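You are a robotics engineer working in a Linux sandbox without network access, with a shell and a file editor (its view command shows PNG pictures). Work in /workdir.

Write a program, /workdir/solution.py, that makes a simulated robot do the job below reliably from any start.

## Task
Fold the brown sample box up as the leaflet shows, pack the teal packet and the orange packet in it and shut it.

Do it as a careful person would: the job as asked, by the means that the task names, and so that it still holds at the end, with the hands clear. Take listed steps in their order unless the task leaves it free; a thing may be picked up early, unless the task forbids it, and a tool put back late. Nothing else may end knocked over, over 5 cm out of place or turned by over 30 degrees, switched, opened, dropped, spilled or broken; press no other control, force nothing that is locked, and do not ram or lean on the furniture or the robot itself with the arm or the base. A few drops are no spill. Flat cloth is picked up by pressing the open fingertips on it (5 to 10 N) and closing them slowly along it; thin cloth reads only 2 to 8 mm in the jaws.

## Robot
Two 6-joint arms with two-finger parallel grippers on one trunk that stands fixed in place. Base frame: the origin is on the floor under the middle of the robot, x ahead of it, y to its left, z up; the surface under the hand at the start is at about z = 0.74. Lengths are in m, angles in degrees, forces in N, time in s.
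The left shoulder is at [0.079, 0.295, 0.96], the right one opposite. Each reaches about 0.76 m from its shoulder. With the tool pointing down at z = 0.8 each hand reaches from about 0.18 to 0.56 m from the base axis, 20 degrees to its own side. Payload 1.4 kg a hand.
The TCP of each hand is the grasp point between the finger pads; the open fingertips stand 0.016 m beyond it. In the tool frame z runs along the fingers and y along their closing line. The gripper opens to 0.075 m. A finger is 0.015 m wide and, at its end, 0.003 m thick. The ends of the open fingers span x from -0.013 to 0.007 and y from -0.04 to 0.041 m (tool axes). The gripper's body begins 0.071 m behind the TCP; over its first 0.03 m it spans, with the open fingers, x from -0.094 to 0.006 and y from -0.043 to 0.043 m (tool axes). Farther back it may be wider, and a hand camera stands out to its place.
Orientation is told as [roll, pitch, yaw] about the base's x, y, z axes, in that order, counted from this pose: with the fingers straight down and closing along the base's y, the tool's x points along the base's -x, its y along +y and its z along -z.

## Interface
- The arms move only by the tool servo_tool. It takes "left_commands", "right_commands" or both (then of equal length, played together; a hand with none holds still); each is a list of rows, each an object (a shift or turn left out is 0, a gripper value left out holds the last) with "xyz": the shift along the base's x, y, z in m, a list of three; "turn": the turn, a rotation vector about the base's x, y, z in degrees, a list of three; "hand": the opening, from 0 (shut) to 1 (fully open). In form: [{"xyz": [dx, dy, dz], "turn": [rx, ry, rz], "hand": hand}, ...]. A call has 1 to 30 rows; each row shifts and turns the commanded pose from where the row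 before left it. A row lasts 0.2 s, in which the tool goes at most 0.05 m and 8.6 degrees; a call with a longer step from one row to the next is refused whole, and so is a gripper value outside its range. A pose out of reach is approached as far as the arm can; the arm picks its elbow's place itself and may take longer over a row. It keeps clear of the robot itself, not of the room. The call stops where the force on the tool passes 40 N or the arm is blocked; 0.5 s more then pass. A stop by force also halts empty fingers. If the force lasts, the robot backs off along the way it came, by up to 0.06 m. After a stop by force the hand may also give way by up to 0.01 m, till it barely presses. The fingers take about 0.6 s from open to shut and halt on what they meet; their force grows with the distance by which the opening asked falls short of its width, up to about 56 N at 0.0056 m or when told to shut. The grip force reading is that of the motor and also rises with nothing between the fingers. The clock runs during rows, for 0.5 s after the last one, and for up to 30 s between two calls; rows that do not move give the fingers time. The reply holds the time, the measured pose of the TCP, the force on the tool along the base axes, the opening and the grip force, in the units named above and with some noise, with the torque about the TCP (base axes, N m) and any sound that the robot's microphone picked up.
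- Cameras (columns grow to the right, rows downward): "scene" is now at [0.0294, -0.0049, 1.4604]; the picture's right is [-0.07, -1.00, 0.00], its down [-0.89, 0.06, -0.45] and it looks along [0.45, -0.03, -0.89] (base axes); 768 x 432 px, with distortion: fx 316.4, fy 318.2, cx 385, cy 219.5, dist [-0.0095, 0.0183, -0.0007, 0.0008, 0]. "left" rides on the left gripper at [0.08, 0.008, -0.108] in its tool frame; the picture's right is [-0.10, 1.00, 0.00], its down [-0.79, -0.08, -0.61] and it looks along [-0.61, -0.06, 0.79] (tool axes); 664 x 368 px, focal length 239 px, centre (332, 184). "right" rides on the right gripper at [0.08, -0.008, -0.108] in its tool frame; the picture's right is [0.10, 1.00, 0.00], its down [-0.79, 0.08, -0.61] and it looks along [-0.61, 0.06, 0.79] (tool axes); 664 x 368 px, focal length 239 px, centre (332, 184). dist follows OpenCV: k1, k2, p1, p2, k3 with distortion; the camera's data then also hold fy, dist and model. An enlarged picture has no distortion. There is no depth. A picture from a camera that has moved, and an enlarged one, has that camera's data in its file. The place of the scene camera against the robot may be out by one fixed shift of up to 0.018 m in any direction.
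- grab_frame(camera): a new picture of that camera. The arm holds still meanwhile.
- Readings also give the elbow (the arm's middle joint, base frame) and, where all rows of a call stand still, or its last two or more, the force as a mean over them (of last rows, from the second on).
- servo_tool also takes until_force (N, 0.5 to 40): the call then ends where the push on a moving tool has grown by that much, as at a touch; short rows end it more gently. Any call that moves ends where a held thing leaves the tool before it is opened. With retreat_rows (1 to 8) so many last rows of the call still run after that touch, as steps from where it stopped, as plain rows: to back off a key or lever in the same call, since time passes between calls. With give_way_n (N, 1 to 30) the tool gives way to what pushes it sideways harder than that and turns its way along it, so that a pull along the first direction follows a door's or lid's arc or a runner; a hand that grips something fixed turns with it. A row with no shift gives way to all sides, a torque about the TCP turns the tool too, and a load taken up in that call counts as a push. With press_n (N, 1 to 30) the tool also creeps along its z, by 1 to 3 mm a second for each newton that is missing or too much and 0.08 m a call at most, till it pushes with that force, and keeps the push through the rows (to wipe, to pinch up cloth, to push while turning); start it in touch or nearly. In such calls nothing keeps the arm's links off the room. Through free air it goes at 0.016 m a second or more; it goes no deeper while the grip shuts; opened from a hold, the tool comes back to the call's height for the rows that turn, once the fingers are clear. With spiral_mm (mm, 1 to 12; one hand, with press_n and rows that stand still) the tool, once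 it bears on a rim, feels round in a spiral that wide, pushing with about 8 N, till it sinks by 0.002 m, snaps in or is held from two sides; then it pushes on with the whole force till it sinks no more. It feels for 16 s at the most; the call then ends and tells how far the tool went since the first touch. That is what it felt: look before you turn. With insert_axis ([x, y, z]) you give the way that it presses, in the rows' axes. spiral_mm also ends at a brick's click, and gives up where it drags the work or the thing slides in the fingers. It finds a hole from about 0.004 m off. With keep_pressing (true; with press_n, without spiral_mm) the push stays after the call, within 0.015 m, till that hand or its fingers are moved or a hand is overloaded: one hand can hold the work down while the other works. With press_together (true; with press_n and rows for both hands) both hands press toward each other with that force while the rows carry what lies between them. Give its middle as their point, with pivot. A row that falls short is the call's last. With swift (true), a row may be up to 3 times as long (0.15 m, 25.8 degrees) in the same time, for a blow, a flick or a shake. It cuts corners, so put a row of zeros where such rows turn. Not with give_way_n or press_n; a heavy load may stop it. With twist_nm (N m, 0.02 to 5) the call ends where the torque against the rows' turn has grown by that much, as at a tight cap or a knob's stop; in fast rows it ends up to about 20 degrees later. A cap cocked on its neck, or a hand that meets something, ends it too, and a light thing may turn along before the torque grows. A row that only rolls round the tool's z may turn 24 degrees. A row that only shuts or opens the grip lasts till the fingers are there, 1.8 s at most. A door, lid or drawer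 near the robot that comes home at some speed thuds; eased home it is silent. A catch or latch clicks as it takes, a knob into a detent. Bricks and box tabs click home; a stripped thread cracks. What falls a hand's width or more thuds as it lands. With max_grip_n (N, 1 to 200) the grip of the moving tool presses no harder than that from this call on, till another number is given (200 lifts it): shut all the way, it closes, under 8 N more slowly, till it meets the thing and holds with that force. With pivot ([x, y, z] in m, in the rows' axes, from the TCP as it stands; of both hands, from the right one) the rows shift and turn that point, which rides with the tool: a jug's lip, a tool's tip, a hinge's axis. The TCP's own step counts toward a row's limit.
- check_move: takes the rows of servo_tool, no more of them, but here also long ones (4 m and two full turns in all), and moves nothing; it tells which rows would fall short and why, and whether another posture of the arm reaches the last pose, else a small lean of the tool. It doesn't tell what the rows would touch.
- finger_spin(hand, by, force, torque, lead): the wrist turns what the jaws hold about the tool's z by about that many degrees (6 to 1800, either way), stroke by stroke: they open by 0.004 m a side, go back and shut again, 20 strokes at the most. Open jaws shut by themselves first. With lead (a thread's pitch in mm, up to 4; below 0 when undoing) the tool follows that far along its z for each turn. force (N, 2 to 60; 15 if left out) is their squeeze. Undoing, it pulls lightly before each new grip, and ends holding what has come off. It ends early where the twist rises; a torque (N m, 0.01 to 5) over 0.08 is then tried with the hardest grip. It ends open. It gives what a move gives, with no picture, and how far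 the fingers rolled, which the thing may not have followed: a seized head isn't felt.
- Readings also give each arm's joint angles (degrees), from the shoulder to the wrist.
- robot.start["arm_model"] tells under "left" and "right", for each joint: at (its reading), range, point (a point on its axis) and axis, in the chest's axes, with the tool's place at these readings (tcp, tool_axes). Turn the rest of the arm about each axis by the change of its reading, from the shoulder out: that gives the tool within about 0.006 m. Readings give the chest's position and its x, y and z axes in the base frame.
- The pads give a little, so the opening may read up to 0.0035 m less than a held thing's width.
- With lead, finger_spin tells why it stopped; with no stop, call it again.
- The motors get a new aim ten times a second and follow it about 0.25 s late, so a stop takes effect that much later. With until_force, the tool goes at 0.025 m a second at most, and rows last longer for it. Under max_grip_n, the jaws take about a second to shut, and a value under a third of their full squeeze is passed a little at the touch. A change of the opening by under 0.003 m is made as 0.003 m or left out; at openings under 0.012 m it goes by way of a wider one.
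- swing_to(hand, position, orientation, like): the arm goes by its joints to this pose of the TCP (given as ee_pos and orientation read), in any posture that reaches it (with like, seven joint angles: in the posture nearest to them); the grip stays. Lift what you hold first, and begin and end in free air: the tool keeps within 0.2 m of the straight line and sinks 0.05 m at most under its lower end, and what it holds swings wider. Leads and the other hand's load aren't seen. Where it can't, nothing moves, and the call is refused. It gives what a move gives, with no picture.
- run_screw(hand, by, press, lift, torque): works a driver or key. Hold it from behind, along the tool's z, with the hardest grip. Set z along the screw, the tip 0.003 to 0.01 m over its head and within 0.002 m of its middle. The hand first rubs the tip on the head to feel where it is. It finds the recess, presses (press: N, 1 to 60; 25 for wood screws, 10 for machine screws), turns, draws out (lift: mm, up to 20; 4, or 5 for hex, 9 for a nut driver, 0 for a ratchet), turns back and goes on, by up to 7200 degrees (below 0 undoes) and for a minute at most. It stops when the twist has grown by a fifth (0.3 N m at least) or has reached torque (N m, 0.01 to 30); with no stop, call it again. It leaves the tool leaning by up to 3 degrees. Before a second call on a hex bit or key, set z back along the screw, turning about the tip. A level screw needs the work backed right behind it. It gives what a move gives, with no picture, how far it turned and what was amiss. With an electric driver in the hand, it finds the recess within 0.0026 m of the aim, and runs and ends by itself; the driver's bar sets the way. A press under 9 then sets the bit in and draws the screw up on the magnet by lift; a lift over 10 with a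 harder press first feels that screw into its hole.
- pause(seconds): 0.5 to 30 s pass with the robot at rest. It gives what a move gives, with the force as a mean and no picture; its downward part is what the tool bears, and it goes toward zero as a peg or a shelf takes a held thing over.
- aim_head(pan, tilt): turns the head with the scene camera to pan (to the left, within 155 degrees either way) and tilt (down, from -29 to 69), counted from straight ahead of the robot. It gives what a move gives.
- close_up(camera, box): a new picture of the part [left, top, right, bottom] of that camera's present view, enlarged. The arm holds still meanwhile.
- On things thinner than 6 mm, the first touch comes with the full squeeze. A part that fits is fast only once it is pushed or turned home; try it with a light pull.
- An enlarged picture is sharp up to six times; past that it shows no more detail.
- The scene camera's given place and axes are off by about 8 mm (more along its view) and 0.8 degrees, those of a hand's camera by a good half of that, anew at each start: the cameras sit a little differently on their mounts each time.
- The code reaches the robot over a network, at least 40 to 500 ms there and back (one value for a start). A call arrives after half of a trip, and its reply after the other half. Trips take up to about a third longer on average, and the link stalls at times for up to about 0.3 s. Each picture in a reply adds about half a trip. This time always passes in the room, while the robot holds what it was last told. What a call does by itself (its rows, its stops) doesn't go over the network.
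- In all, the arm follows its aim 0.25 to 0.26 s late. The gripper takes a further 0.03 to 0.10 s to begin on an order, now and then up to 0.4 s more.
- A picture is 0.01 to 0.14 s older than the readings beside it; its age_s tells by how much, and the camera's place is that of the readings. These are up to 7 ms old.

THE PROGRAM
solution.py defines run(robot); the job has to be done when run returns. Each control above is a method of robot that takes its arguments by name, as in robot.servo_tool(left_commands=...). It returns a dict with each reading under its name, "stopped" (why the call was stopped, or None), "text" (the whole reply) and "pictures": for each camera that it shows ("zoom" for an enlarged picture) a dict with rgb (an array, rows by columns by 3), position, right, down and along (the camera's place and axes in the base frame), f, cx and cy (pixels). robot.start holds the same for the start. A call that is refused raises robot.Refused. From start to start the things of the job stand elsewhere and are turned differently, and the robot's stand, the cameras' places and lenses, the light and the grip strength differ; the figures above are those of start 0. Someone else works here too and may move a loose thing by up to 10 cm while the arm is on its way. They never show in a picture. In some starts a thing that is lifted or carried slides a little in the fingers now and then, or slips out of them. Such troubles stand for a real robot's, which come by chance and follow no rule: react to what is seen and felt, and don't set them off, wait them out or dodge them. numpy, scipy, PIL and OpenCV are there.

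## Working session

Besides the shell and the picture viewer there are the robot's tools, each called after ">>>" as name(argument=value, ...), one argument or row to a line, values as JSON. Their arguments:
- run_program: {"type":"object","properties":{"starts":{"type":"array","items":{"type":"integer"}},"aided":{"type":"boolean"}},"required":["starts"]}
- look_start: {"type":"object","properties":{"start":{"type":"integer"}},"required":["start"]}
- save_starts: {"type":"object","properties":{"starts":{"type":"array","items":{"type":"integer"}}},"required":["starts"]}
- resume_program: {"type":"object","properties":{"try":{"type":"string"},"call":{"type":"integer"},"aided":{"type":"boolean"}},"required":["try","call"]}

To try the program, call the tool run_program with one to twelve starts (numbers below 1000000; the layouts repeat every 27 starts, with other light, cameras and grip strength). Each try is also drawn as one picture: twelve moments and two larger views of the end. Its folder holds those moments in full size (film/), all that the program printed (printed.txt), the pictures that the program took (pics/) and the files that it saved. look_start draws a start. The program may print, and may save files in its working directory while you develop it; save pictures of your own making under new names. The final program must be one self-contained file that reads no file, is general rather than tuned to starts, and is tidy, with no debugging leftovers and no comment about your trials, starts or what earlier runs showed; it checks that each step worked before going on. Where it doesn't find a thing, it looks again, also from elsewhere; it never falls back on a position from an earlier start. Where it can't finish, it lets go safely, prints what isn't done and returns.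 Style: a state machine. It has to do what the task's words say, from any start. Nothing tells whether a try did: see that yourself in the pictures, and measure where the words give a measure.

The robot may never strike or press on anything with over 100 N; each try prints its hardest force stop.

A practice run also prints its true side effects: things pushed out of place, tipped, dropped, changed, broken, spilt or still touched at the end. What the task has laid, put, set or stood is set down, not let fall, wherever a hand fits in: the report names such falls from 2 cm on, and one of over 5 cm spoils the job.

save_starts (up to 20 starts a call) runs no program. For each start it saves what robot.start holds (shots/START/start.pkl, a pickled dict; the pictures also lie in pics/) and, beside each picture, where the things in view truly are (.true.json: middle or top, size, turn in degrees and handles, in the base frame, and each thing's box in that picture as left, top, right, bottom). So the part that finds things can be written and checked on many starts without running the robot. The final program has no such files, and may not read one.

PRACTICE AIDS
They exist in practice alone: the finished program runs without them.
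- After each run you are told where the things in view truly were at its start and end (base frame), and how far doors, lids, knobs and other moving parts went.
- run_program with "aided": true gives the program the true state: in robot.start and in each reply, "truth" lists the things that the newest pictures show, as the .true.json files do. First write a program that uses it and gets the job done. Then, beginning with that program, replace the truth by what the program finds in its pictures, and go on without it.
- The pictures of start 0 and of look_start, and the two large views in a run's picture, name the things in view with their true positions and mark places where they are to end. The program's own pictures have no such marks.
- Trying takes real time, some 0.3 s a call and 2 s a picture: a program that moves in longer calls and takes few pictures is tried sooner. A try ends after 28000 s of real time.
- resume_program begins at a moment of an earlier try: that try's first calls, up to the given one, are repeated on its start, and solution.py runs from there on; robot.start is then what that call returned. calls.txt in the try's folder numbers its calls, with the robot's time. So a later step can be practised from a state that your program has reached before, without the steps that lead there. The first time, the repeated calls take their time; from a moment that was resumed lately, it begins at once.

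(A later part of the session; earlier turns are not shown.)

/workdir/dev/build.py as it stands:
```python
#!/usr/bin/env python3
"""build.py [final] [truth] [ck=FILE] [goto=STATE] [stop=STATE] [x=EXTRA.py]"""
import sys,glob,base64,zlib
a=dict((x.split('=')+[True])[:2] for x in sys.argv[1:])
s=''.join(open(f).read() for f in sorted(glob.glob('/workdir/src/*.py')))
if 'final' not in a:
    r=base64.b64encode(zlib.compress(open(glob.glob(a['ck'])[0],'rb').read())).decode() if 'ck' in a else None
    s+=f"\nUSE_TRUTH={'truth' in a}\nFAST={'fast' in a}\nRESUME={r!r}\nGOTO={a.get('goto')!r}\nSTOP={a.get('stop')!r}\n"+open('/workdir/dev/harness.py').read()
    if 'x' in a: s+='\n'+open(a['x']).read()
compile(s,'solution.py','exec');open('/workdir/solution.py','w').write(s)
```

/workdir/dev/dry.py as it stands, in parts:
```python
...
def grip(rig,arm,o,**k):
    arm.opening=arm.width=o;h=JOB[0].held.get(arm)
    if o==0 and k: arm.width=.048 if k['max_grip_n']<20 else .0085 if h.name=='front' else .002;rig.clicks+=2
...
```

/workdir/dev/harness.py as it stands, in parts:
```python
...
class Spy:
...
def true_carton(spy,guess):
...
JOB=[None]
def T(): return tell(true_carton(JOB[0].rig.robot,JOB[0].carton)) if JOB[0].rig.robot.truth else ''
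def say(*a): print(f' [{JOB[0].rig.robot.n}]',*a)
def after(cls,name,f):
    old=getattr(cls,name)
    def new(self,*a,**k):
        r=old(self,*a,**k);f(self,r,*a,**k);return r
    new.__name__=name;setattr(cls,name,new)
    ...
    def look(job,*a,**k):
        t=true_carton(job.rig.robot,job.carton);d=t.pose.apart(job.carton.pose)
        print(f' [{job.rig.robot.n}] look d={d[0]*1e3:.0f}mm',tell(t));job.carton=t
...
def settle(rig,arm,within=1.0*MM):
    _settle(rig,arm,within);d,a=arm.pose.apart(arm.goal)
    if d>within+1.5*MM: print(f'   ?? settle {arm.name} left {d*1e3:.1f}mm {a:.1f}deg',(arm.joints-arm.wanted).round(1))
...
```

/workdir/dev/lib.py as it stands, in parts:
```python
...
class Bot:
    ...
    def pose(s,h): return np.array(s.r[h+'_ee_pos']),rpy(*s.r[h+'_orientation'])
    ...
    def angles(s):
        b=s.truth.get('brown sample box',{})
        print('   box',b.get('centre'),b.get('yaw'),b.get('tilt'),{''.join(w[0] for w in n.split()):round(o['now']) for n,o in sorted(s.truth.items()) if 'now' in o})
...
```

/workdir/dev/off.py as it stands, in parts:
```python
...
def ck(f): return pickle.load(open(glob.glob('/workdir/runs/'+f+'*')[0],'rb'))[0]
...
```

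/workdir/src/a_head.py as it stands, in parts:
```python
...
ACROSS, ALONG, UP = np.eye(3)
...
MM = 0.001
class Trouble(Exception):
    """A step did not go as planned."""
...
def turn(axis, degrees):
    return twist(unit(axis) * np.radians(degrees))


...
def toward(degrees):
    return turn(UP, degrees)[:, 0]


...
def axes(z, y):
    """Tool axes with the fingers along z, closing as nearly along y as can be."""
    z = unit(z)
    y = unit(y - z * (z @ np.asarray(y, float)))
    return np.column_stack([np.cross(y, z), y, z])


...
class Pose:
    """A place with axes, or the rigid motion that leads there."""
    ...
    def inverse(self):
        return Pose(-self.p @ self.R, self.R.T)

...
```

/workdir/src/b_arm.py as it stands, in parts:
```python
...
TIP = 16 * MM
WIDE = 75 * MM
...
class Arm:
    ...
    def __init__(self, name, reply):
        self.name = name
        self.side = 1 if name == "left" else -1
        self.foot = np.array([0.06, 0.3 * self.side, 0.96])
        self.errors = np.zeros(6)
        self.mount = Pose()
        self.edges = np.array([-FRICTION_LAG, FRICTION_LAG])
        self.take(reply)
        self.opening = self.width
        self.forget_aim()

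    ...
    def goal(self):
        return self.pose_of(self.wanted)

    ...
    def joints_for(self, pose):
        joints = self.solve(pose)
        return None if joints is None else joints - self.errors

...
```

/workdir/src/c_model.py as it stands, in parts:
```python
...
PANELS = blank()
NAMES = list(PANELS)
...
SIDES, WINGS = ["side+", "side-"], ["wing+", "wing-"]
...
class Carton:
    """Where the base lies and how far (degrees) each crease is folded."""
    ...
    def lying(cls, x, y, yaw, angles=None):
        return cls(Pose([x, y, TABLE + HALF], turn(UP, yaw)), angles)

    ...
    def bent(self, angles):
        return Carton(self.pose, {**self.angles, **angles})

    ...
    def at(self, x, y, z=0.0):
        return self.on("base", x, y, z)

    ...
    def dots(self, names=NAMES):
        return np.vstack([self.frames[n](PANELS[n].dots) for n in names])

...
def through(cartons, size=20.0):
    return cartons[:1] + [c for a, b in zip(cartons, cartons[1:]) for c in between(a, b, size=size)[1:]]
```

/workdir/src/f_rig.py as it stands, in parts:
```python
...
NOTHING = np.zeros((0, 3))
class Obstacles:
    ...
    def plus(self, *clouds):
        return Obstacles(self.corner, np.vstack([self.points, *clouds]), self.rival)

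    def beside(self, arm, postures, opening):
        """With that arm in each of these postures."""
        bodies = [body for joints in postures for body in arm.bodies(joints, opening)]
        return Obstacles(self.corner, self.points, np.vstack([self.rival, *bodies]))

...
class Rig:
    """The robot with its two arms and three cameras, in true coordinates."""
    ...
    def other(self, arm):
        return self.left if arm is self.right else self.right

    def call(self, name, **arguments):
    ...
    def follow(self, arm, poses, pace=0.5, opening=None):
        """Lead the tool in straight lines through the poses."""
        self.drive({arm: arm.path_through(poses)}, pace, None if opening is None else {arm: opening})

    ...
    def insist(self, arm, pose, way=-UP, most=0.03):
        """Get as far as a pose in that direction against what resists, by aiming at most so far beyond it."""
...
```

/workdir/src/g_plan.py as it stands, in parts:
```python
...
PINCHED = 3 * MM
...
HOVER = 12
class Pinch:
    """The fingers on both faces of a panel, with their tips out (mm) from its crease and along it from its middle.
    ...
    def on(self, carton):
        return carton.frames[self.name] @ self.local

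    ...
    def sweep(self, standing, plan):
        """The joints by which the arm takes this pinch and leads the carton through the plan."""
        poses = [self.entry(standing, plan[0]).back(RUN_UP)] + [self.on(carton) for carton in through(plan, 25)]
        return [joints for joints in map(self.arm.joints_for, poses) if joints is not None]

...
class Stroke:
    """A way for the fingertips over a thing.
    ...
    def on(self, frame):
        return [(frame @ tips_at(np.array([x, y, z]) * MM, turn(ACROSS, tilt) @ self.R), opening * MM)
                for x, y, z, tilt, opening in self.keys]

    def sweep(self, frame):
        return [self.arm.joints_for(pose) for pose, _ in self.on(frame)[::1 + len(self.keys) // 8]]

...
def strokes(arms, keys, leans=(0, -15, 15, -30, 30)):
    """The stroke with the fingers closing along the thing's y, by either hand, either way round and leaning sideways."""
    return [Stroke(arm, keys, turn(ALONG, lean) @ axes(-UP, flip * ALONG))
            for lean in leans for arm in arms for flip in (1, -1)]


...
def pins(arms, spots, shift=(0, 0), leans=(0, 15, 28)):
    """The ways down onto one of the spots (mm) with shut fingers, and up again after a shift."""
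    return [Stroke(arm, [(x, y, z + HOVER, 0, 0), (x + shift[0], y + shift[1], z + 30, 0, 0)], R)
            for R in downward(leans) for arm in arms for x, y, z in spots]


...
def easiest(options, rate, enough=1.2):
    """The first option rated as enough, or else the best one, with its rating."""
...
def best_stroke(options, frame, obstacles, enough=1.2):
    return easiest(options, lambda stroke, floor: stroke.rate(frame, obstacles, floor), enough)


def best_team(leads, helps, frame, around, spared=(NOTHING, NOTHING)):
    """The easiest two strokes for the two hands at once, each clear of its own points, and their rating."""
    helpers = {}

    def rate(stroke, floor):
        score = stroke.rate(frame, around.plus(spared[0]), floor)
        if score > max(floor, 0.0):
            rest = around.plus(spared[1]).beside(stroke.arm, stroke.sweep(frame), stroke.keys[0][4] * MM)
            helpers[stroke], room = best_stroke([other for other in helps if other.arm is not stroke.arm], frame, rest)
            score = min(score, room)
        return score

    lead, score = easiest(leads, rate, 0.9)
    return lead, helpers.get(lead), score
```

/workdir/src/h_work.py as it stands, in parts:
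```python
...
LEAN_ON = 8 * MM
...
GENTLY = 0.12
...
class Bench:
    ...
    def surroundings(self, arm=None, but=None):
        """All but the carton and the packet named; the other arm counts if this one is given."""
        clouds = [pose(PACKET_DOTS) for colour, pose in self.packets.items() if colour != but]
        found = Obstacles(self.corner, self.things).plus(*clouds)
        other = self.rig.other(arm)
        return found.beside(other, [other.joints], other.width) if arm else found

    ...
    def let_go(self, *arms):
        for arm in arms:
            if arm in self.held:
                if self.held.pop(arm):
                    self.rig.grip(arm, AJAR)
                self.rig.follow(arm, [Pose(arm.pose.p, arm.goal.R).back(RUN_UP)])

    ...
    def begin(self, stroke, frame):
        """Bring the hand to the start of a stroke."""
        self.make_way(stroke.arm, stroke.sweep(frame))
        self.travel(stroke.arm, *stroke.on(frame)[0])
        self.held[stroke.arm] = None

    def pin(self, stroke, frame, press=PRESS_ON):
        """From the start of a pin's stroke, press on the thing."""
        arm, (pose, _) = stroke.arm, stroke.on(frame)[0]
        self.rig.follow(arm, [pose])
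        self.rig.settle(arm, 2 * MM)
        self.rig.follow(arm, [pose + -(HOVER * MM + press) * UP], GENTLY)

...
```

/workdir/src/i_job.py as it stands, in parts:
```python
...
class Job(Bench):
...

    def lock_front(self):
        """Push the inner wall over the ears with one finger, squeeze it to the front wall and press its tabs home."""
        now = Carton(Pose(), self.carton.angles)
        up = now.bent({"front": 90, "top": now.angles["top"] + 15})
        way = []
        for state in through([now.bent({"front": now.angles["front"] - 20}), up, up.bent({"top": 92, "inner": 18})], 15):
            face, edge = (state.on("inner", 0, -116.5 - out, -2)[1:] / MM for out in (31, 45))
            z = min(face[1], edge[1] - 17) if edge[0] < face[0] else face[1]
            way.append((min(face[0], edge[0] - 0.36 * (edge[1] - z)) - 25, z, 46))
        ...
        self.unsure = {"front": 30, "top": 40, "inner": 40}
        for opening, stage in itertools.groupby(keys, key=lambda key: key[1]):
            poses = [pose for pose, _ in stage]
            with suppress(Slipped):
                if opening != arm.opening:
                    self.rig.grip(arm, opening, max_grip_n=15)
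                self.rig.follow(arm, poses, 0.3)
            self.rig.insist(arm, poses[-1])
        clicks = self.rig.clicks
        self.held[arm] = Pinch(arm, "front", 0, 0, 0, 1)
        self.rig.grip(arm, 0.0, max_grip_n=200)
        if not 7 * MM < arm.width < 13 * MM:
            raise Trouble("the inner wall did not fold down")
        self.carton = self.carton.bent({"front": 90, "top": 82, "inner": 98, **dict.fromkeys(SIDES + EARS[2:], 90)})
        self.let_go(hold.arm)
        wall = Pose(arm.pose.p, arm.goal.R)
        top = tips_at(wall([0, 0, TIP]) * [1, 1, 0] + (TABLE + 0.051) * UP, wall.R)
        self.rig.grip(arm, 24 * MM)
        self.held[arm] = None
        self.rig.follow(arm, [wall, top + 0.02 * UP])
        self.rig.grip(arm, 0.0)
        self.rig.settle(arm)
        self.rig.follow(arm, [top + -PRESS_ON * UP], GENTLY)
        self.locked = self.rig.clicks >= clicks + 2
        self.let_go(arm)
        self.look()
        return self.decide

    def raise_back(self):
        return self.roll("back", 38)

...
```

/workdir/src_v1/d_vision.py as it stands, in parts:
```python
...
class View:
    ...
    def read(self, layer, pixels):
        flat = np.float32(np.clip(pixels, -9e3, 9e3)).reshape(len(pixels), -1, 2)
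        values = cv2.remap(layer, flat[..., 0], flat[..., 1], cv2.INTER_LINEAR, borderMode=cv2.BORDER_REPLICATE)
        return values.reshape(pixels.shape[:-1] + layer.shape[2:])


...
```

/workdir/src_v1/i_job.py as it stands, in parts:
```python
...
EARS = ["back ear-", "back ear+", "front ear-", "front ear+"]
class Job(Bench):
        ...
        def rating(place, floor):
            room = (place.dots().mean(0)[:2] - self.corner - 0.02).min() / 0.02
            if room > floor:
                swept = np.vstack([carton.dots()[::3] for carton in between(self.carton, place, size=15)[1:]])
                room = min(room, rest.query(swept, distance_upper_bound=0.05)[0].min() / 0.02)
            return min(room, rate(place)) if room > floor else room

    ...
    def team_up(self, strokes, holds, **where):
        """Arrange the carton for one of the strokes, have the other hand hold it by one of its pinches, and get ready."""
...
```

```bash
cd /workdir; sed -n 267,345p src_v1/i_job.py; python3 - <<'E'
exec(open('/workdir/dev/off.py').read())
for n in 'top','inner','front':print(n,PANELS[n].pivot)
for t,i in ((63.4,116.3),(72,108),(81,98),(65,93),(60,88),(98,58)):
    c=Carton(Pose(),{'front':90,'top':t,'inner':i})
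    print(t,i,[ (c.on(n,0,y)[1:]/MM).round(1) for n,y in(('front',-109.6),('top',-116.5),('inner',-161.5),('inner',-164.5))])
E
```

```text
    def inner(self):
        """Push the inner wall over the ears with one finger, then squeeze it against the front wall."""
        now = Carton(Pose(), self.carton.angles)
        up = now.bent({"front": 90, "top": now.angles["top"] + 15})
        way = []
        for state in through([now.bent({"front": now.angles["front"] - 20}), up, up.bent({"top": 92, "inner": 18})], 15):
            face, edge = (state.on("inner", 0, -116.5 - out, -2)[1:] / MM for out in (31, 45))
            z = min(face[1], edge[1] - 17) if edge[0] < face[0] else face[1]
            way.append((min(face[0], edge[0] - 0.36 * (edge[1] - z)) - 25, z, 46))
        way = [(way[0][0], way[0][1] + 40, 46), *way, (-50, 27, 46), (-46, 22, 32), (-47, 8, 26)]
        strokes = [Stroke(arm, "front", way, axes(turn([0, 1, 0], lean) @ -UP, np.array([0, flip, 0])))
                   for lean in (0, -15, 15, -30, 30) for arm in self.rig.arms for flip in (1, -1)]
        for stroke in strokes:
            stroke.fixed = [name for name in stroke.fixed if "front" not in name]
        stroke = self.team_up(strokes, [(x, y) for y in (95, 135, 175) for x in (0, -40, 40)])
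        self.perform(stroke)
        arm = stroke.arm
        self.rig.grip(arm, 0.0, max_grip_n=200)
        self.note("squeezed", arm.width)
        self.carton = self.carton.bent({"front": 90, "top": 82, "inner": 98})
        self.let_go(self.rig.other(arm))
        wall = Pose(arm.pose.p, arm.goal.R)
        top = tips_at(wall([0, 0, TIP]) * [1, 1, 0] + (TABLE + 0.051) * UP, wall.R)
        self.rig.grip(arm, 24 * MM)
        self.rig.follow(arm, [wall, top + 0.02 * UP])
        self.rig.grip(arm, 0.0)
        self.rig.settle(arm)
        self.held[arm] = None
        self.rig.follow(arm, [top + -PRESS_ON * UP], GENTLY)
        self.note("clicks", self.rig.clicks)
        self.let_go(arm)
        self.look()
        return self.back

    def back(self):
        self.roll("back", [pinches(arm, name, [23], [0, -25, 25], [0, -15, 15, -30, 30, -45, 45])
                           for arm in (self.right, self.left) for name in ("side+", "side-")])
        return self.wings

    def lid_way(self, name, arm, peak):
        end = -1 if name == "wing-" else 1
        return (pinches(arm, name, [22], -end * np.array([20, 5]), end * np.array([15, 0, 30, -15, 45, -30])),
                lambda carton: [carton.bent({name: max(12, carton.angles[name])}), carton.bent({name: peak})])

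    def wings(self):
        """Raise each wing, then overbend it with a new grip until it stays square to the lid."""
        for low, peak, most, dwell in ((35, 105, 115, 0), (87, 147, 155, 60)):
            ways = [self.lid_way(name, arm, peak) for name in ("wing+", "wing-") if self.carton.angles[name] < low
                    for arm in (self.right, self.left)]
            if ways:
                self.overbend(*self.prepare(ways, yaws=range(-150, -29, 15)), most, dwell, 3 * MM)
                return self.wings
        return self.flap

    def flap(self):
        ways = [self.lid_way("flap", arm, 100) for arm in (self.right, self.left)]
        self.overbend(*self.prepare(ways, yaws=range(-180, 1, 15)), 100, 0, 3 * MM)
        return None

    def note(self, *what):
        pass


def run(robot):
    state = Job(robot).survey
    while state:
        state = state()
top [ 0.   -0.11  0.  ]
inner [ 0.    -0.117  0.   ]
front [ 0.    -0.061  0.   ]
63.4 116.3 [array([-61.5,  48.1]), array([-55.3,  51.2]), array([-55.1,   6.2]), array([-55.1,   3.2])]
72 108 [array([-61.5,  48.1]), array([-54.9,  50.2]), array([-54.9,   5.2]), array([-54.9,   2.2])]
81 98 [array([-61.5,  48.1]), array([-54.7,  49.2]), array([-53.9,   4.2]), array([-53.8,   1.2])]
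65 93 [array([-61.5,  48.1]), array([-55.2,  51. ]), array([-38.4,   9.3]), array([-37.3,   6.5])]
60 88 [array([-61.5,  48.1]), array([-55.5,  51.6]), array([-31.7,  13.4]), array([-30.1,  10.8])]
98 58 [array([-61.5,  48.1]), array([-54.7,  47.1]), array([-36.4,   6. ]), array([-35.1,   3.3])]
```

```bash
cd /workdir; python3 - <<'E'
import re
s=open('src/b_arm.py').read()
s=s.replace("        self.opening = self.width\n","        self.opening = min(self.width, WIDE)\n")
open('src/b_arm.py','w').write(s)
s=open('src/i_job.py').read()
a=s.index("        clicks = self.rig.clicks\n");b=s.index("    def raise_back")
s=s[:a]+'''        clicks = self.rig.clicks
        self.held[arm] = Pinch(arm, "front", 0, 0, 0, 1)
        for squeeze in (10, 16, 24):
            self.rig.grip(arm, 0.0, max_grip_n=squeeze)
            self.rig.insist(arm, poses[-1] + -10 * MM * UP, most=0.045)
            self.locked = self.rig.clicks >= clicks + 2
            if self.locked:
                break
        if not self.locked:
            raise Trouble("the inner wall did not click home")
        self.carton = self.carton.bent({"front": 90, "top": 82, "inner": 98, **dict.fromkeys(SIDES + EARS[2:], 90)})
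        self.rig.follow(arm, [Pose(arm.pose.p, arm.goal.R)])
        self.let_go(arm, hold.arm)
        self.look()
        return self.decide

'''+s[b:]
s=s.replace("(-47, 8, 26)]","(-47, 17, 26)]")
open('src/i_job.py','w').write(s)
E
cat > dev/x.py <<'E'
after(Rig,'grip',lambda s,r,arm,o,**k:say('grip',o,k,arm.width,T()))
E
python3 dev/build.py truth fast 'ck=runs/065_start5/ck_0289*' stop=raise_back x=dev/x.py
```

```text
(no output)
```

>>> resume_program(
  try="065_start5",
  call=289,
  aided=true,
)

```text
start 5: the program ran to its end; ended at 750 s after 41 calls; force stops 0; side effects: sample box front is still touched; sample box inner is still touched; sample box back is still touched; picture: runs/066_start5/film.png
truly, at the start (base frame, m): brown sample box middle [0.483, -0.129, 0.741], turned -102.0 degrees; teal packet middle [0.351, 0.112, 0.749], turned 103.0 degrees; brown sample box inside top [0.484, -0.13, 0.743], turned -102.0 degrees; orange packet middle [0.535, 0.099, 0.749], turned 63.0 degrees; brown sample box inner wall middle [0.346, -0.099, 0.741], turned to 0.0 degrees (shut 90.0, open 0.0); brown sample box wall top middle [0.372, -0.105, 0.741], turned to -0.0 degrees (shut 90.0, open 0.0); brown sample box front wall middle [0.399, -0.111, 0.741], turned to -0.0 degrees (shut 90.0, open 0.0); brown sample box right front ear middle [0.377, -0.204, 0.741], turned to -0.0 degrees (shut 90.0, open 0.0); brown sample box left front ear middle [0.418, -0.017, 0.741], turned to -0.0 degrees (shut 90.0, open 0.0); brown sample box right side middle [0.462, -0.223, 0.741], turned to -0.0 degrees (shut 90.0, open 0.0); brown sample box left side middle [0.503, -0.036, 0.741], turned to -0.0 degrees (shut 90.0, open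 0.0); spool of white cord middle [0.5, 0.21, 0.763], turned 180.0 degrees; brown sample box back wall middle [0.567, -0.148, 0.741], turned to -0.0 degrees (shut 90.0, open 0.0); brown sample box right back ear middle [0.546, -0.241, 0.741], turned to 0.0 degrees (shut 90.0, open 0.0); brown sample box left back ear middle [0.586, -0.054, 0.741], turned to 0.0 degrees (shut 90.0, open 0.0); brown sample box lid middle [0.645, -0.165, 0.741], turned to -0.0 degrees (shut 90.0, open 0.0)
truly, at the end (base frame, m): brown sample box middle [0.424, -0.16, 0.741], turned -167.0 degrees; teal packet middle [0.351, 0.112, 0.749], turned 103.0 degrees; brown sample box inside top [0.425, -0.162, 0.743], turned -167.0 degrees; orange packet middle [0.535, 0.099, 0.749], turned 63.0 degrees; brown sample box inner wall middle [0.412, -0.106, 0.769], turned to 115.8 degrees (shut 90.0, open 0.0); brown sample box front wall middle [0.411, -0.1, 0.766], turned to 90.5 degrees (shut 90.0, open 0.0); brown sample box wall top middle [0.412, -0.103, 0.791], turned to 63.9 degrees (shut 90.0, open 0.0); brown sample box right front ear middle [0.37, -0.112, 0.766], turned to 90.0 degrees (shut 90.0, open 0.0); brown sample box right back ear middle [0.393, -0.226, 0.766], turned to 90.6 degrees (shut 90.0, open 0.0); brown sample box left front ear middle [0.454, -0.094, 0.766], turned to 90.0 degrees (shut 90.0, open 0.0); brown sample box back wall middle [0.443, -0.244, 0.741], turned to -0.0 degrees (shut 90.0, open 0.0); brown sample box right lid wing middle [0.379, -0.343, 0.742], turned to 1.3 degrees (shut 90.0, open 0.0); brown sample box lid middle [0.461, -0.322, 0.742], turned to 0.3 degrees (shut 90.0, open 0.0); brown sample box right side middle [0.354, -0.176, 0.766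], turned to 88.1 degrees (shut 90.0, open 0.0); brown sample box left side middle [0.495, -0.144, 0.766], turned to 88.1 degrees (shut 90.0, open 0.0); brown sample box left back ear middle [0.481, -0.205, 0.766], turned to 93.1 degrees (shut 90.0, open 0.0)
truly, parts that move: brown sample box inner wall turns from 90 (shut) to 0 (open) degrees: 0 at the start, 0 to 116.2 on the way, 115.8 at the end; brown sample box wall top turns from 90 (shut) to 0 (open) degrees: -0 at the start, -0 to 71.7 on the way, 63.9 at the end; brown sample box front wall turns from 90 (shut) to 0 (open) degrees: -0 at the start, -0 to 91.1 on the way, 90.5 at the end; brown sample box right front ear turns from 90 (shut) to 0 (open) degrees: -0 at the start, -13.6 to 148.6 on the way, 90 at the end; brown sample box left front ear turns from 90 (shut) to 0 (open) degrees: -0 at the start, -12.4 to 156.1 on the way, 90 at the end; brown sample box right side turns from 90 (shut) to 0 (open) degrees: -0 at the start, -0 to 142.9 on the way, 88.1 at the end; brown sample box left side turns from 90 (shut) to 0 (open) degrees: -0 at the start, -0 to 142.4 on the way, 88.1 at the end; brown sample box back wall turns from 90 (shut) to 0 (open) degrees: -0 at the start, -0.7 to 4.6 on the way, -0 at the end
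 [292] look d=0mm (422,-159) yaw -166.5 s+=84 fe+=88 be+=91 s-=85 fe-=92 be-=93 f=49
 [302] insist [-5.  9. -4.] lead 24 (423,-159) yaw -166.6 s+=87 fe+=93 be+=91 s-=87 fe-=93 be-=93 f=90 t=72 i=53
 [303] grip 0.032 {'max_grip_n': 15} 0.0327 (423,-159) yaw -166.6 s+=87 fe+=90 be+=91 s-=87 fe-=90 be-=93 f=89 t=61 i=88
 [306] insist [-3. -2.  0.] lead 5 (421,-159) yaw -166.0 tilt 4 s+=87 fe+=89 be+=91 s-=87 fe-=89 be-=93 f=88 t=61 i=88 b=4
   !! 307 servo_tool ['stopped in row 2 (left hand): the held thing left the tool; the comman']
 [309] insist [-2. -5. -0.] lead 0 (421,-159) yaw -166.0 tilt 2 be+=91 be-=93 b=2
 [310] grip 0.0 {'max_grip_n': 10} 0.0096 (422,-159) yaw -166.2 tilt 1 be+=91 be-=93
 [316] insist [ -4. -11.   2.] lead 38 (423,-159) yaw -166.6 be+=91 be-=93
 [317] grip 0.0 {'max_grip_n': 16} 0.0093 (423,-159) yaw -166.7 be+=91 be-=93
 [323] insist [ -6. -10.   2.] lead 32 (424,-160) yaw -167.4 be+=91 be-=93
 [324] grip 0.0 {'max_grip_n': 24} 0.009 (424,-160) yaw -167.4 be+=91 be-=93
 [330] insist [ -6. -10.   2.] lead 28 (424,-160) yaw -167.4 be+=91 be-=93
FAIL Trouble('the inner wall did not click home') ['lock_front:1715']
     l err [ 3.7 11.1 30.9] [ 2.6 -1.   0.6] w 0.009 F [-2.4, 3.8, 12.1]
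     r err [ 1.   1.1 10.3] [ 0.6  0.2 -0.1] w 0.0 F [-3.0, -1.7, 9.5]
```

```bash
cd /workdir; python3 - <<'E'
s=open('src/g_plan.py').read()
a=s.index("def best_team")
s=s[:a]+'''def best_helper(helps, arm, postures, opening, frame, around):
    """The easiest stroke for the other hand while this arm is in these postures."""
    return best_stroke([stroke for stroke in helps if stroke.arm is not arm], frame, around.beside(arm, postures, opening))


def best_team(leads, helps, frame, around, spared=(NOTHING, NOTHING), also=lambda lead: 2.0):
    """The easiest two strokes for the two hands at once, each clear of its own points, and their rating."""
    helpers = {}

    def rate(stroke, floor):
        score = stroke.rate(frame, around.plus(spared[0]), floor)
        if score > max(floor, 0.0):
            helpers[stroke], room = best_helper(helps, stroke.arm, stroke.sweep(frame), stroke.keys[0][4] * MM,
                                                frame, around.plus(spared[1]))
            score = min(score, room)
        return min(score, also(stroke)) if score > max(floor, 0.0) else score

    lead, score = easiest(leads, rate, 0.9)
    return lead, helpers.get(lead), score
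'''
open('src/g_plan.py','w').write(s)
s=open('src/i_job.py').read()
a=s.index("    def lock_front");b=s.index("    def raise_back")
s=s[:a]+'''    def folding_keys(self):
        """The way (y, z, opening) by which one finger pushes the inner wall up, over the ears and down."""
        now = Carton(Pose(), self.carton.angles)
        up = now.bent({"front": 90, "top": now.angles["top"] + 15})
        way = []
        for state in through([now.bent({"front": now.angles["front"] - 20}), up, up.bent({"top": 92, "inner": 18})], 15):
            face, edge = (state.on("inner", 0, -116.5 - out, -2)[1:] / MM for out in (31, 45))
            z = min(face[1], edge[1] - 17) if edge[0] < face[0] else face[1]
            way.append((min(face[0], edge[0] - 0.36 * (edge[1] - z)) - 25, z, 46))
        return [(way[0][0], way[0][1] + 40, 46), *way, (-50, 27, 46), (-46, 22, 32), (-47, 14, 26)]

    def wall_press(self, arm, joints, carton):
        """The other hand's easiest way onto the top of the front wall, beside the arm that pinches it."""
        presses = [Stroke(self.rig.other(arm), [(end * 56, -58, 51 + z, 0, 0) for z in (HOVER, -3)],
                          turn(ACROSS, across) @ turn(ALONG, end * along) @ axes(-UP, toward(spin)))
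                   for across in (0, -20, -35, 20) for along in (45, 30, 60) for end in (1, -1)
                   for spin in (0, 180, 35, 215, -35, 145)]
        return best_helper(presses, arm, [joints], PINCHED, carton.pose, self.surroundings())

    def folding_team(self, carton):
        pushes = [push for x in (0, -22, 22)
                  for push in strokes(self.rig.arms, [(x, y, z, 0, opening) for y, z, opening in self.folding_keys()])]
        holds = pins(self.rig.arms, [(x, y, 1.5) for y in (95, 135, 175) for x in (0, -40, 40)
                                     if (carton.at(x, y)[:2] - self.corner).min() > 0.012])
        spared = carton.dots([name for name in NAMES if "front" not in name and name not in ("top", "inner")])

        def pressing(push):
            return self.wall_press(push.arm, push.arm.joints_for(push.on(carton.pose)[-1][0]), carton)[1]

        return best_team(pushes, holds, carton.pose, self.surroundings(), (spared, carton.dots()), pressing)

    def lock_front(self):
        """Fold the inner wall down and pinch it to the front wall, while the other hand presses its tabs home."""
        push, hold = self.team_up(self.folding_team)
        arm = push.arm
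        self.begin(hold, self.carton.pose)
        self.begin(push, self.carton.pose)
        self.look()
        self.pin(hold, self.carton.pose)
        keys = push.on(self.carton.pose)
        self.rig.follow(arm, [keys[0][0]])
        self.rig.settle(arm)
        self.unsure = {"front": 30, "top": 40, "inner": 40}
        clicks = self.rig.clicks
        for opening, stage in itertools.groupby(keys, key=lambda key: key[1]):
            poses = [pose for pose, _ in stage]
            with suppress(Slipped):
                if opening != arm.opening:
                    self.rig.grip(arm, opening, max_grip_n=15)
                self.rig.follow(arm, poses, 0.3)
            self.rig.insist(arm, poses[-1])
        self.held[arm] = Pinch(arm, "front", 0, 0, 0, 1)
        self.rig.grip(arm, 0.0, max_grip_n=30)
        if not 7 * MM < arm.width < 13 * MM:
            raise Trouble("the inner wall did not fold down")
        self.rig.follow(arm, [Pose(arm.pose.p, arm.goal.R) + -LEAN_ON * UP])
        self.carton = self.carton.bent({"front": 90, "top": 70, "inner": 110, **dict.fromkeys(SIDES + EARS[2:], 90)})
        self.let_go(hold.arm)
        press, score = self.wall_press(arm, arm.joints, self.carton)
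        if score < 0:
            raise Trouble("the top of the front wall is out of reach")
        self.begin(press, self.carton.pose)
        self.look()
        self.rig.grip(arm, 0.0, max_grip_n=4)
        self.pin(press, self.carton.pose)
        for _ in range(4):
            if self.rig.clicks < clicks + 2:
                self.rig.follow(press.arm, [press.arm.goal + -9 * MM * UP], GENTLY)
        self.locked = self.rig.clicks >= clicks + 2
        self.carton = self.carton.bent({"top": 82, "inner": 98})
        self.let_go(press.arm, arm)
        self.look()
        return self.decide

'''+s[b:]
open('src/i_job.py','w').write(s)
E
cat > /tmp/m.py <<'E'
exec(open('/workdir/dev/off.py').read())
job=ck('065_start5/ck_0289');JOB[0]=job;job.corner=(.16,-.4);job.packets={};job.things=NOTHING
for x in (.38,.42,.46):
  for y in (-.2,-.12,-.04,.04):
    t=time.time();r=[]
    for yaw in range(-225,-89,15):
        p,h,s=job.folding_team(Carton.lying(x,y,yaw,job.carton.angles));r.append(f'{s:5.2f}{p.arm.name[0] if p else "-"}')
    print(x,y,*r,round(time.time()-t))
print(job.folding_team(job.carton)[2])
E
python3 /tmp/m.py
```

```text
0.38 -0.2  1.56l  1.40l  0.94l -0.01r -1.00- -0.43r  0.07l -0.05l -1.00- -1.00- 6
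0.38 -0.12  1.35l  1.58l  1.58l -0.39r -0.30l  0.53l  1.26l  0.15l -1.00- -1.00- 11
0.38 -0.04  1.52l  1.58l  1.18l -0.91l -0.36l  0.10l  1.45l  0.15l -1.00- -1.00- 9
0.38 0.04  1.83l  1.58l  0.37l -0.87l -1.00- -0.43l  1.17l  0.15l -1.00- -1.00- 5
0.42 -0.2  1.58l  1.58l -0.60l -1.00- -0.41r -0.50r -0.14r -0.15r  1.22l  1.75l 6
0.42 -0.12  1.09l  1.58l  0.35l -0.39r -0.11l  0.94l  1.16l  1.01l  1.01l  1.01l 6
0.42 -0.04  1.40l  1.41l  0.78l  0.12l  0.33l  0.55l  1.16l  1.01l  1.01l  1.01l 9
0.42 0.04  0.92l  0.17l  0.49l  0.12l  0.33l  0.59l  1.16l  1.01l  1.01l  1.01r 8
0.46 -0.2 -1.00-  0.49l -1.00- -1.00- -1.00- -0.34r -1.00- -1.00- -0.86r  1.09l 5
0.46 -0.12  1.58l  0.45l -1.00- -0.74r -0.37l -1.00- -0.16r  1.16l  1.84l  1.41l 6
0.46 -0.04  1.58l -1.00- -1.00- -1.00- -0.59l  0.90l  1.01l  1.01l  1.01l  1.01l 6
0.46 0.04  0.37l -1.00- -1.00-  0.90l  0.90l  1.16l  1.16l  1.01l  1.01l  1.01r 4
-0.02214738667662708
```

```bash
cd /workdir; cat >> dev/x.py <<'E'
after(Bench,'begin',lambda s,r,st,f:say('begin',st.arm.name,np.round(st.keys[0]),st.R[:,2].round(2),st.R[:,0].round(2)))
E
python3 dev/build.py truth fast 'ck=runs/065_start5/ck_0289*' stop=raise_back x=dev/x.py
```

```text
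(no output)
```

>>> resume_program(
  try="065_start5",
  call=289,
  aided=true,
)

```text
start 5: the program ran to its end; ended at 782 s after 38 calls; force stops 0; side effects: sample box front is still touched; sample box lid is still touched; picture: runs/067_start5/film.png
truly, at the start (base frame, m): brown sample box middle [0.483, -0.129, 0.741], turned -102.0 degrees; teal packet middle [0.351, 0.112, 0.749], turned 103.0 degrees; brown sample box inside top [0.484, -0.13, 0.743], turned -102.0 degrees; orange packet middle [0.535, 0.099, 0.749], turned 63.0 degrees; brown sample box inner wall middle [0.346, -0.099, 0.741], turned to 0.0 degrees (shut 90.0, open 0.0); brown sample box wall top middle [0.372, -0.105, 0.741], turned to -0.0 degrees (shut 90.0, open 0.0); brown sample box front wall middle [0.399, -0.111, 0.741], turned to -0.0 degrees (shut 90.0, open 0.0); brown sample box right front ear middle [0.377, -0.204, 0.741], turned to -0.0 degrees (shut 90.0, open 0.0); brown sample box left front ear middle [0.418, -0.017, 0.741], turned to -0.0 degrees (shut 90.0, open 0.0); brown sample box right side middle [0.462, -0.223, 0.741], turned to -0.0 degrees (shut 90.0, open 0.0); brown sample box left side middle [0.503, -0.036, 0.741], turned to -0.0 degrees (shut 90.0, open 0.0); spool of white cord middle [0.5, 0.21, 0.763], turned 180.0 degrees; brown sample box back wall middle [0.567, -0.148, 0.741], turned to -0.0 degrees (shut 90.0, open 0.0); brown sample box right back ear middle [0.546, -0.241, 0.741], turned to 0.0 degrees (shut 90.0, open 0.0); brown sample box left back ear middle [0.586, -0.054, 0.741], turned to 0.0 degrees (shut 90.0, open 0.0); brown sample box lid middle [0.645, -0.165, 0.741], turned to -0.0 degrees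 (shut 90.0, open 0.0)
truly, at the end (base frame, m): brown sample box middle [0.428, -0.175, 0.741], turned 143.0 degrees; teal packet middle [0.351, 0.112, 0.749], turned 103.0 degrees; brown sample box inside top [0.427, -0.176, 0.743], turned 143.0 degrees; brown sample box wall top middle [0.446, -0.151, 0.782], turned to 1.0 degrees (shut 90.0, open 0.0); brown sample box inner wall middle [0.435, -0.165, 0.802], turned to 1.4 degrees (shut 90.0, open 0.0); brown sample box front wall middle [0.456, -0.138, 0.76], turned to 128.4 degrees (shut 90.0, open 0.0); brown sample box lid middle [0.329, -0.309, 0.741], turned to 0.0 degrees (shut 90.0, open 0.0); brown sample box right lid wing middle [0.26, -0.26, 0.742], turned to 1.3 degrees (shut 90.0, open 0.0); brown sample box back wall middle [0.377, -0.244, 0.741], turned to -0.0 degrees (shut 90.0, open 0.0); brown sample box right front ear middle [0.381, -0.098, 0.768], turned to 147.2 degrees (shut 90.0, open 0.0); brown sample box right side middle [0.354, -0.12, 0.754], turned to 31.7 degrees (shut 90.0, open 0.0); brown sample box right back ear middle [0.331, -0.175, 0.777], turned to 90.6 degrees (shut 90.0, open 0.0); brown sample box left front ear middle [0.515, -0.198, 0.768], turned to 147.2 degrees (shut 90.0, open 0.0); brown sample box lid flap middle [0.284, -0.37, 0.742], turned to 0.7 degrees (shut 90.0, open 0.0); brown sample box left side middle [0.502, -0.23, 0.754], turned to 31.7 degrees (shut 90.0, open 0.0); brown sample box left lid wing middle [0.396, -0.361, 0.742], turned to 0.4 degrees (shut 90.0, open 0.0)
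truly, parts that move: brown sample box inner wall turns from 90 (shut) to 0 (open) degrees: 0 at the start, 0 to 8.6 on the way, 1.4 at the end; brown sample box wall top turns from 90 (shut) to 0 (open) degrees: -0 at the start, -0 to 14.9 on the way, 1 at the end; brown sample box front wall turns from 90 (shut) to 0 (open) degrees: -0 at the start, -0 to 128.4 on the way, 128.4 at the end; brown sample box right front ear turns from 90 (shut) to 0 (open) degrees: -0 at the start, -0 to 160.2 on the way, 147.2 at the end; brown sample box left front ear turns from 90 (shut) to 0 (open) degrees: -0 at the start, -0 to 159.1 on the way, 147.2 at the end; brown sample box right side turns from 90 (shut) to 0 (open) degrees: -0 at the start, -0 to 84.5 on the way, 31.7 at the end; brown sample box left side turns from 90 (shut) to 0 (open) degrees: -0 at the start, -0 to 85 on the way, 31.7 at the end; brown sample box back wall turns from 90 (shut) to 0 (open) degrees: -0 at the start, -0.1 to 0.3 on the way, -0 at the end
 [289] carry to [ 0.42  -0.158] 150
 [289] pinch right side+ (23, 0, 0, -1)
 [291] look d=0mm (422,-159) yaw -166.6 s+=84 fe+=88 be+=91 s-=85 fe-=92 be-=93 f=49
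 [298] grip 0.0 {'max_grip_n': 200} 0.0021 (420,-161) yaw -167.1 s+=84 fe+=88 be+=91 s-=85 fe-=92 be-=93 f=49
 [300] grip 0.034 {} 0.0342 (417,-161) yaw 150.1 s+=84 fe+=88 be+=91 s-=85 fe-=92 be-=93 f=48
 [301] look d=5mm (417,-161) yaw 150.1 s+=84 fe+=88 be+=91 s-=85 fe-=92 be-=93 f=48
 [303] begin right [ 40. 135.  14.   0.   0.] [ 0.  0. -1.] [ 0.71 -0.71  0.  ]
 [304] begin left [  22. -181.   70.    0.   46.] [-0.5   0.   -0.87] [ 0.87  0.   -0.5 ]
 [304] look d=0mm (417,-161) yaw 150.1 s+=84 fe+=88 be+=91 s-=85 fe-=92 be-=93 f=48
 [314] insist [-24. -14.  25.] lead 30 (428,-175) yaw 143.5 s+=66 fe+=150 be+=91 s-=85 fe-=151 be-=93 f=108 t=8 i=2
 [315] grip 0.032 {'max_grip_n': 15} 0.0321 (428,-175) yaw 143.4 s+=62 fe+=150 be+=91 s-=85 fe-=151 be-=93 f=110 t=6
 [320] insist [-24.  -4.  25.] lead 30 (428,-175) yaw 143.4 s+=54 fe+=158 be+=91 s-=85 fe-=158 be-=93 f=118 t=5
 [321] grip 0.026000000000000002 {'max_grip_n': 15} 0.0255 (428,-175) yaw 143.4 s+=49 fe+=160 be+=91 s-=85 fe-=159 be-=93 f=121 t=6
 [326] insist [-24.   6.  28.] lead 30 (428,-175) yaw 143.4 s+=39 fe+=156 be+=91 s-=85 fe-=156 be-=93 f=127 t=7
 [327] grip 0.0 {'max_grip_n': 30} 0.0 (428,-175) yaw 143.5 s+=32 fe+=147 be+=91 s-=32 fe-=147 be-=93 f=128
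FAIL Trouble('the inner wall did not fold down') ['lock_front:1730']
     l err [ 16.9 -25.1  53. ] [-5.3 -4.8 -0. ] w 0.0 F [-6.4, 5.8, 15.4]
     r err [ 2.7 -1.3 10.2] [ 0.3 -0.1 -0.2] w 0.0 F [-3.0, -2.2, 16.8]
```

View /workdir/runs/067_start5/film.png

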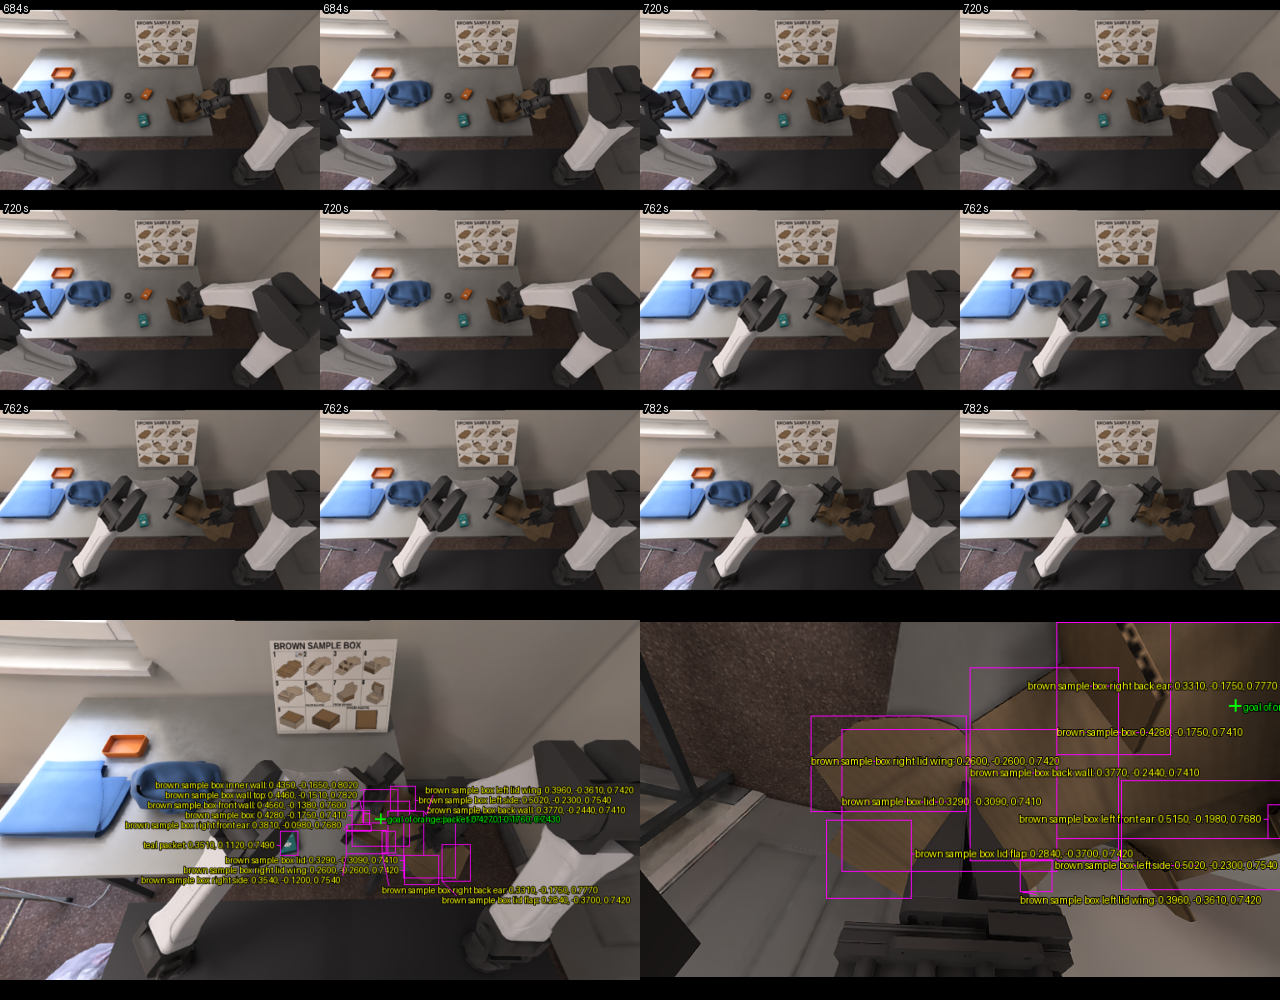

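```bash
cd /workdir; python3 - <<'E'
exec(open('/workdir/dev/off.py').read())
job=ck('065_start5/ck_0289');print(np.round(job.folding_keys()))
E
sed -n 305,316p runs/067_start5/calls.txt
```

```text
[[-181.   71.   46.]
 [-181.   31.   46.]
 [-167.   50.   46.]
 [-148.   66.   46.]
 [-127.   77.   46.]
 [-103.   85.   46.]
 [ -79.   85.   46.]
 [ -68.   81.   46.]
 [ -60.   76.   46.]
 [ -54.   68.   46.]
 [ -50.   59.   46.]
 [ -49.   49.   46.]
 [ -50.   39.   46.]
 [ -50.   27.   46.]
 [ -46.   22.   32.]
 [ -47.   14.   26.]]
305 750.8 s servo_tool
306 751.8 s servo_tool
307 754.1 s servo_tool
308 755.0 s servo_tool
309 755.9 s servo_tool
310 762.1 s servo_tool
311 763.0 s servo_tool
312 764.1 s servo_tool
313 765.2 s servo_tool
314 766.1 s servo_tool
315 767.8 s servo_tool
316 769.2 s servo_tool
```

```bash
cd /workdir; cat >> dev/x.py <<'E'
_follow=Rig.follow
def follow(rig,arm,poses,pace=.5,opening=None):
    if pace==.3 and len(poses)>5:
        for p in poses:
            _follow(rig,arm,[p],pace,opening);c=true_carton(rig.robot,JOB[0].carton)
            rig.call('pause',seconds=.5) if 0 else None
            say((c.pose.inverse()(arm.pose([0,0,TIP]))/MM).round(),T(),np.round(np.array(rig.robot.last[arm.name+'_contact_force'])@c.pose.R))
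        raise Trouble('enough')
    _follow(rig,arm,poses,pace,opening)
Rig.follow=follow
E
python3 dev/build.py truth fast 'ck=runs/065_start5/ck_0289*' stop=raise_back x=dev/x.py
```

```text
(no output)
```

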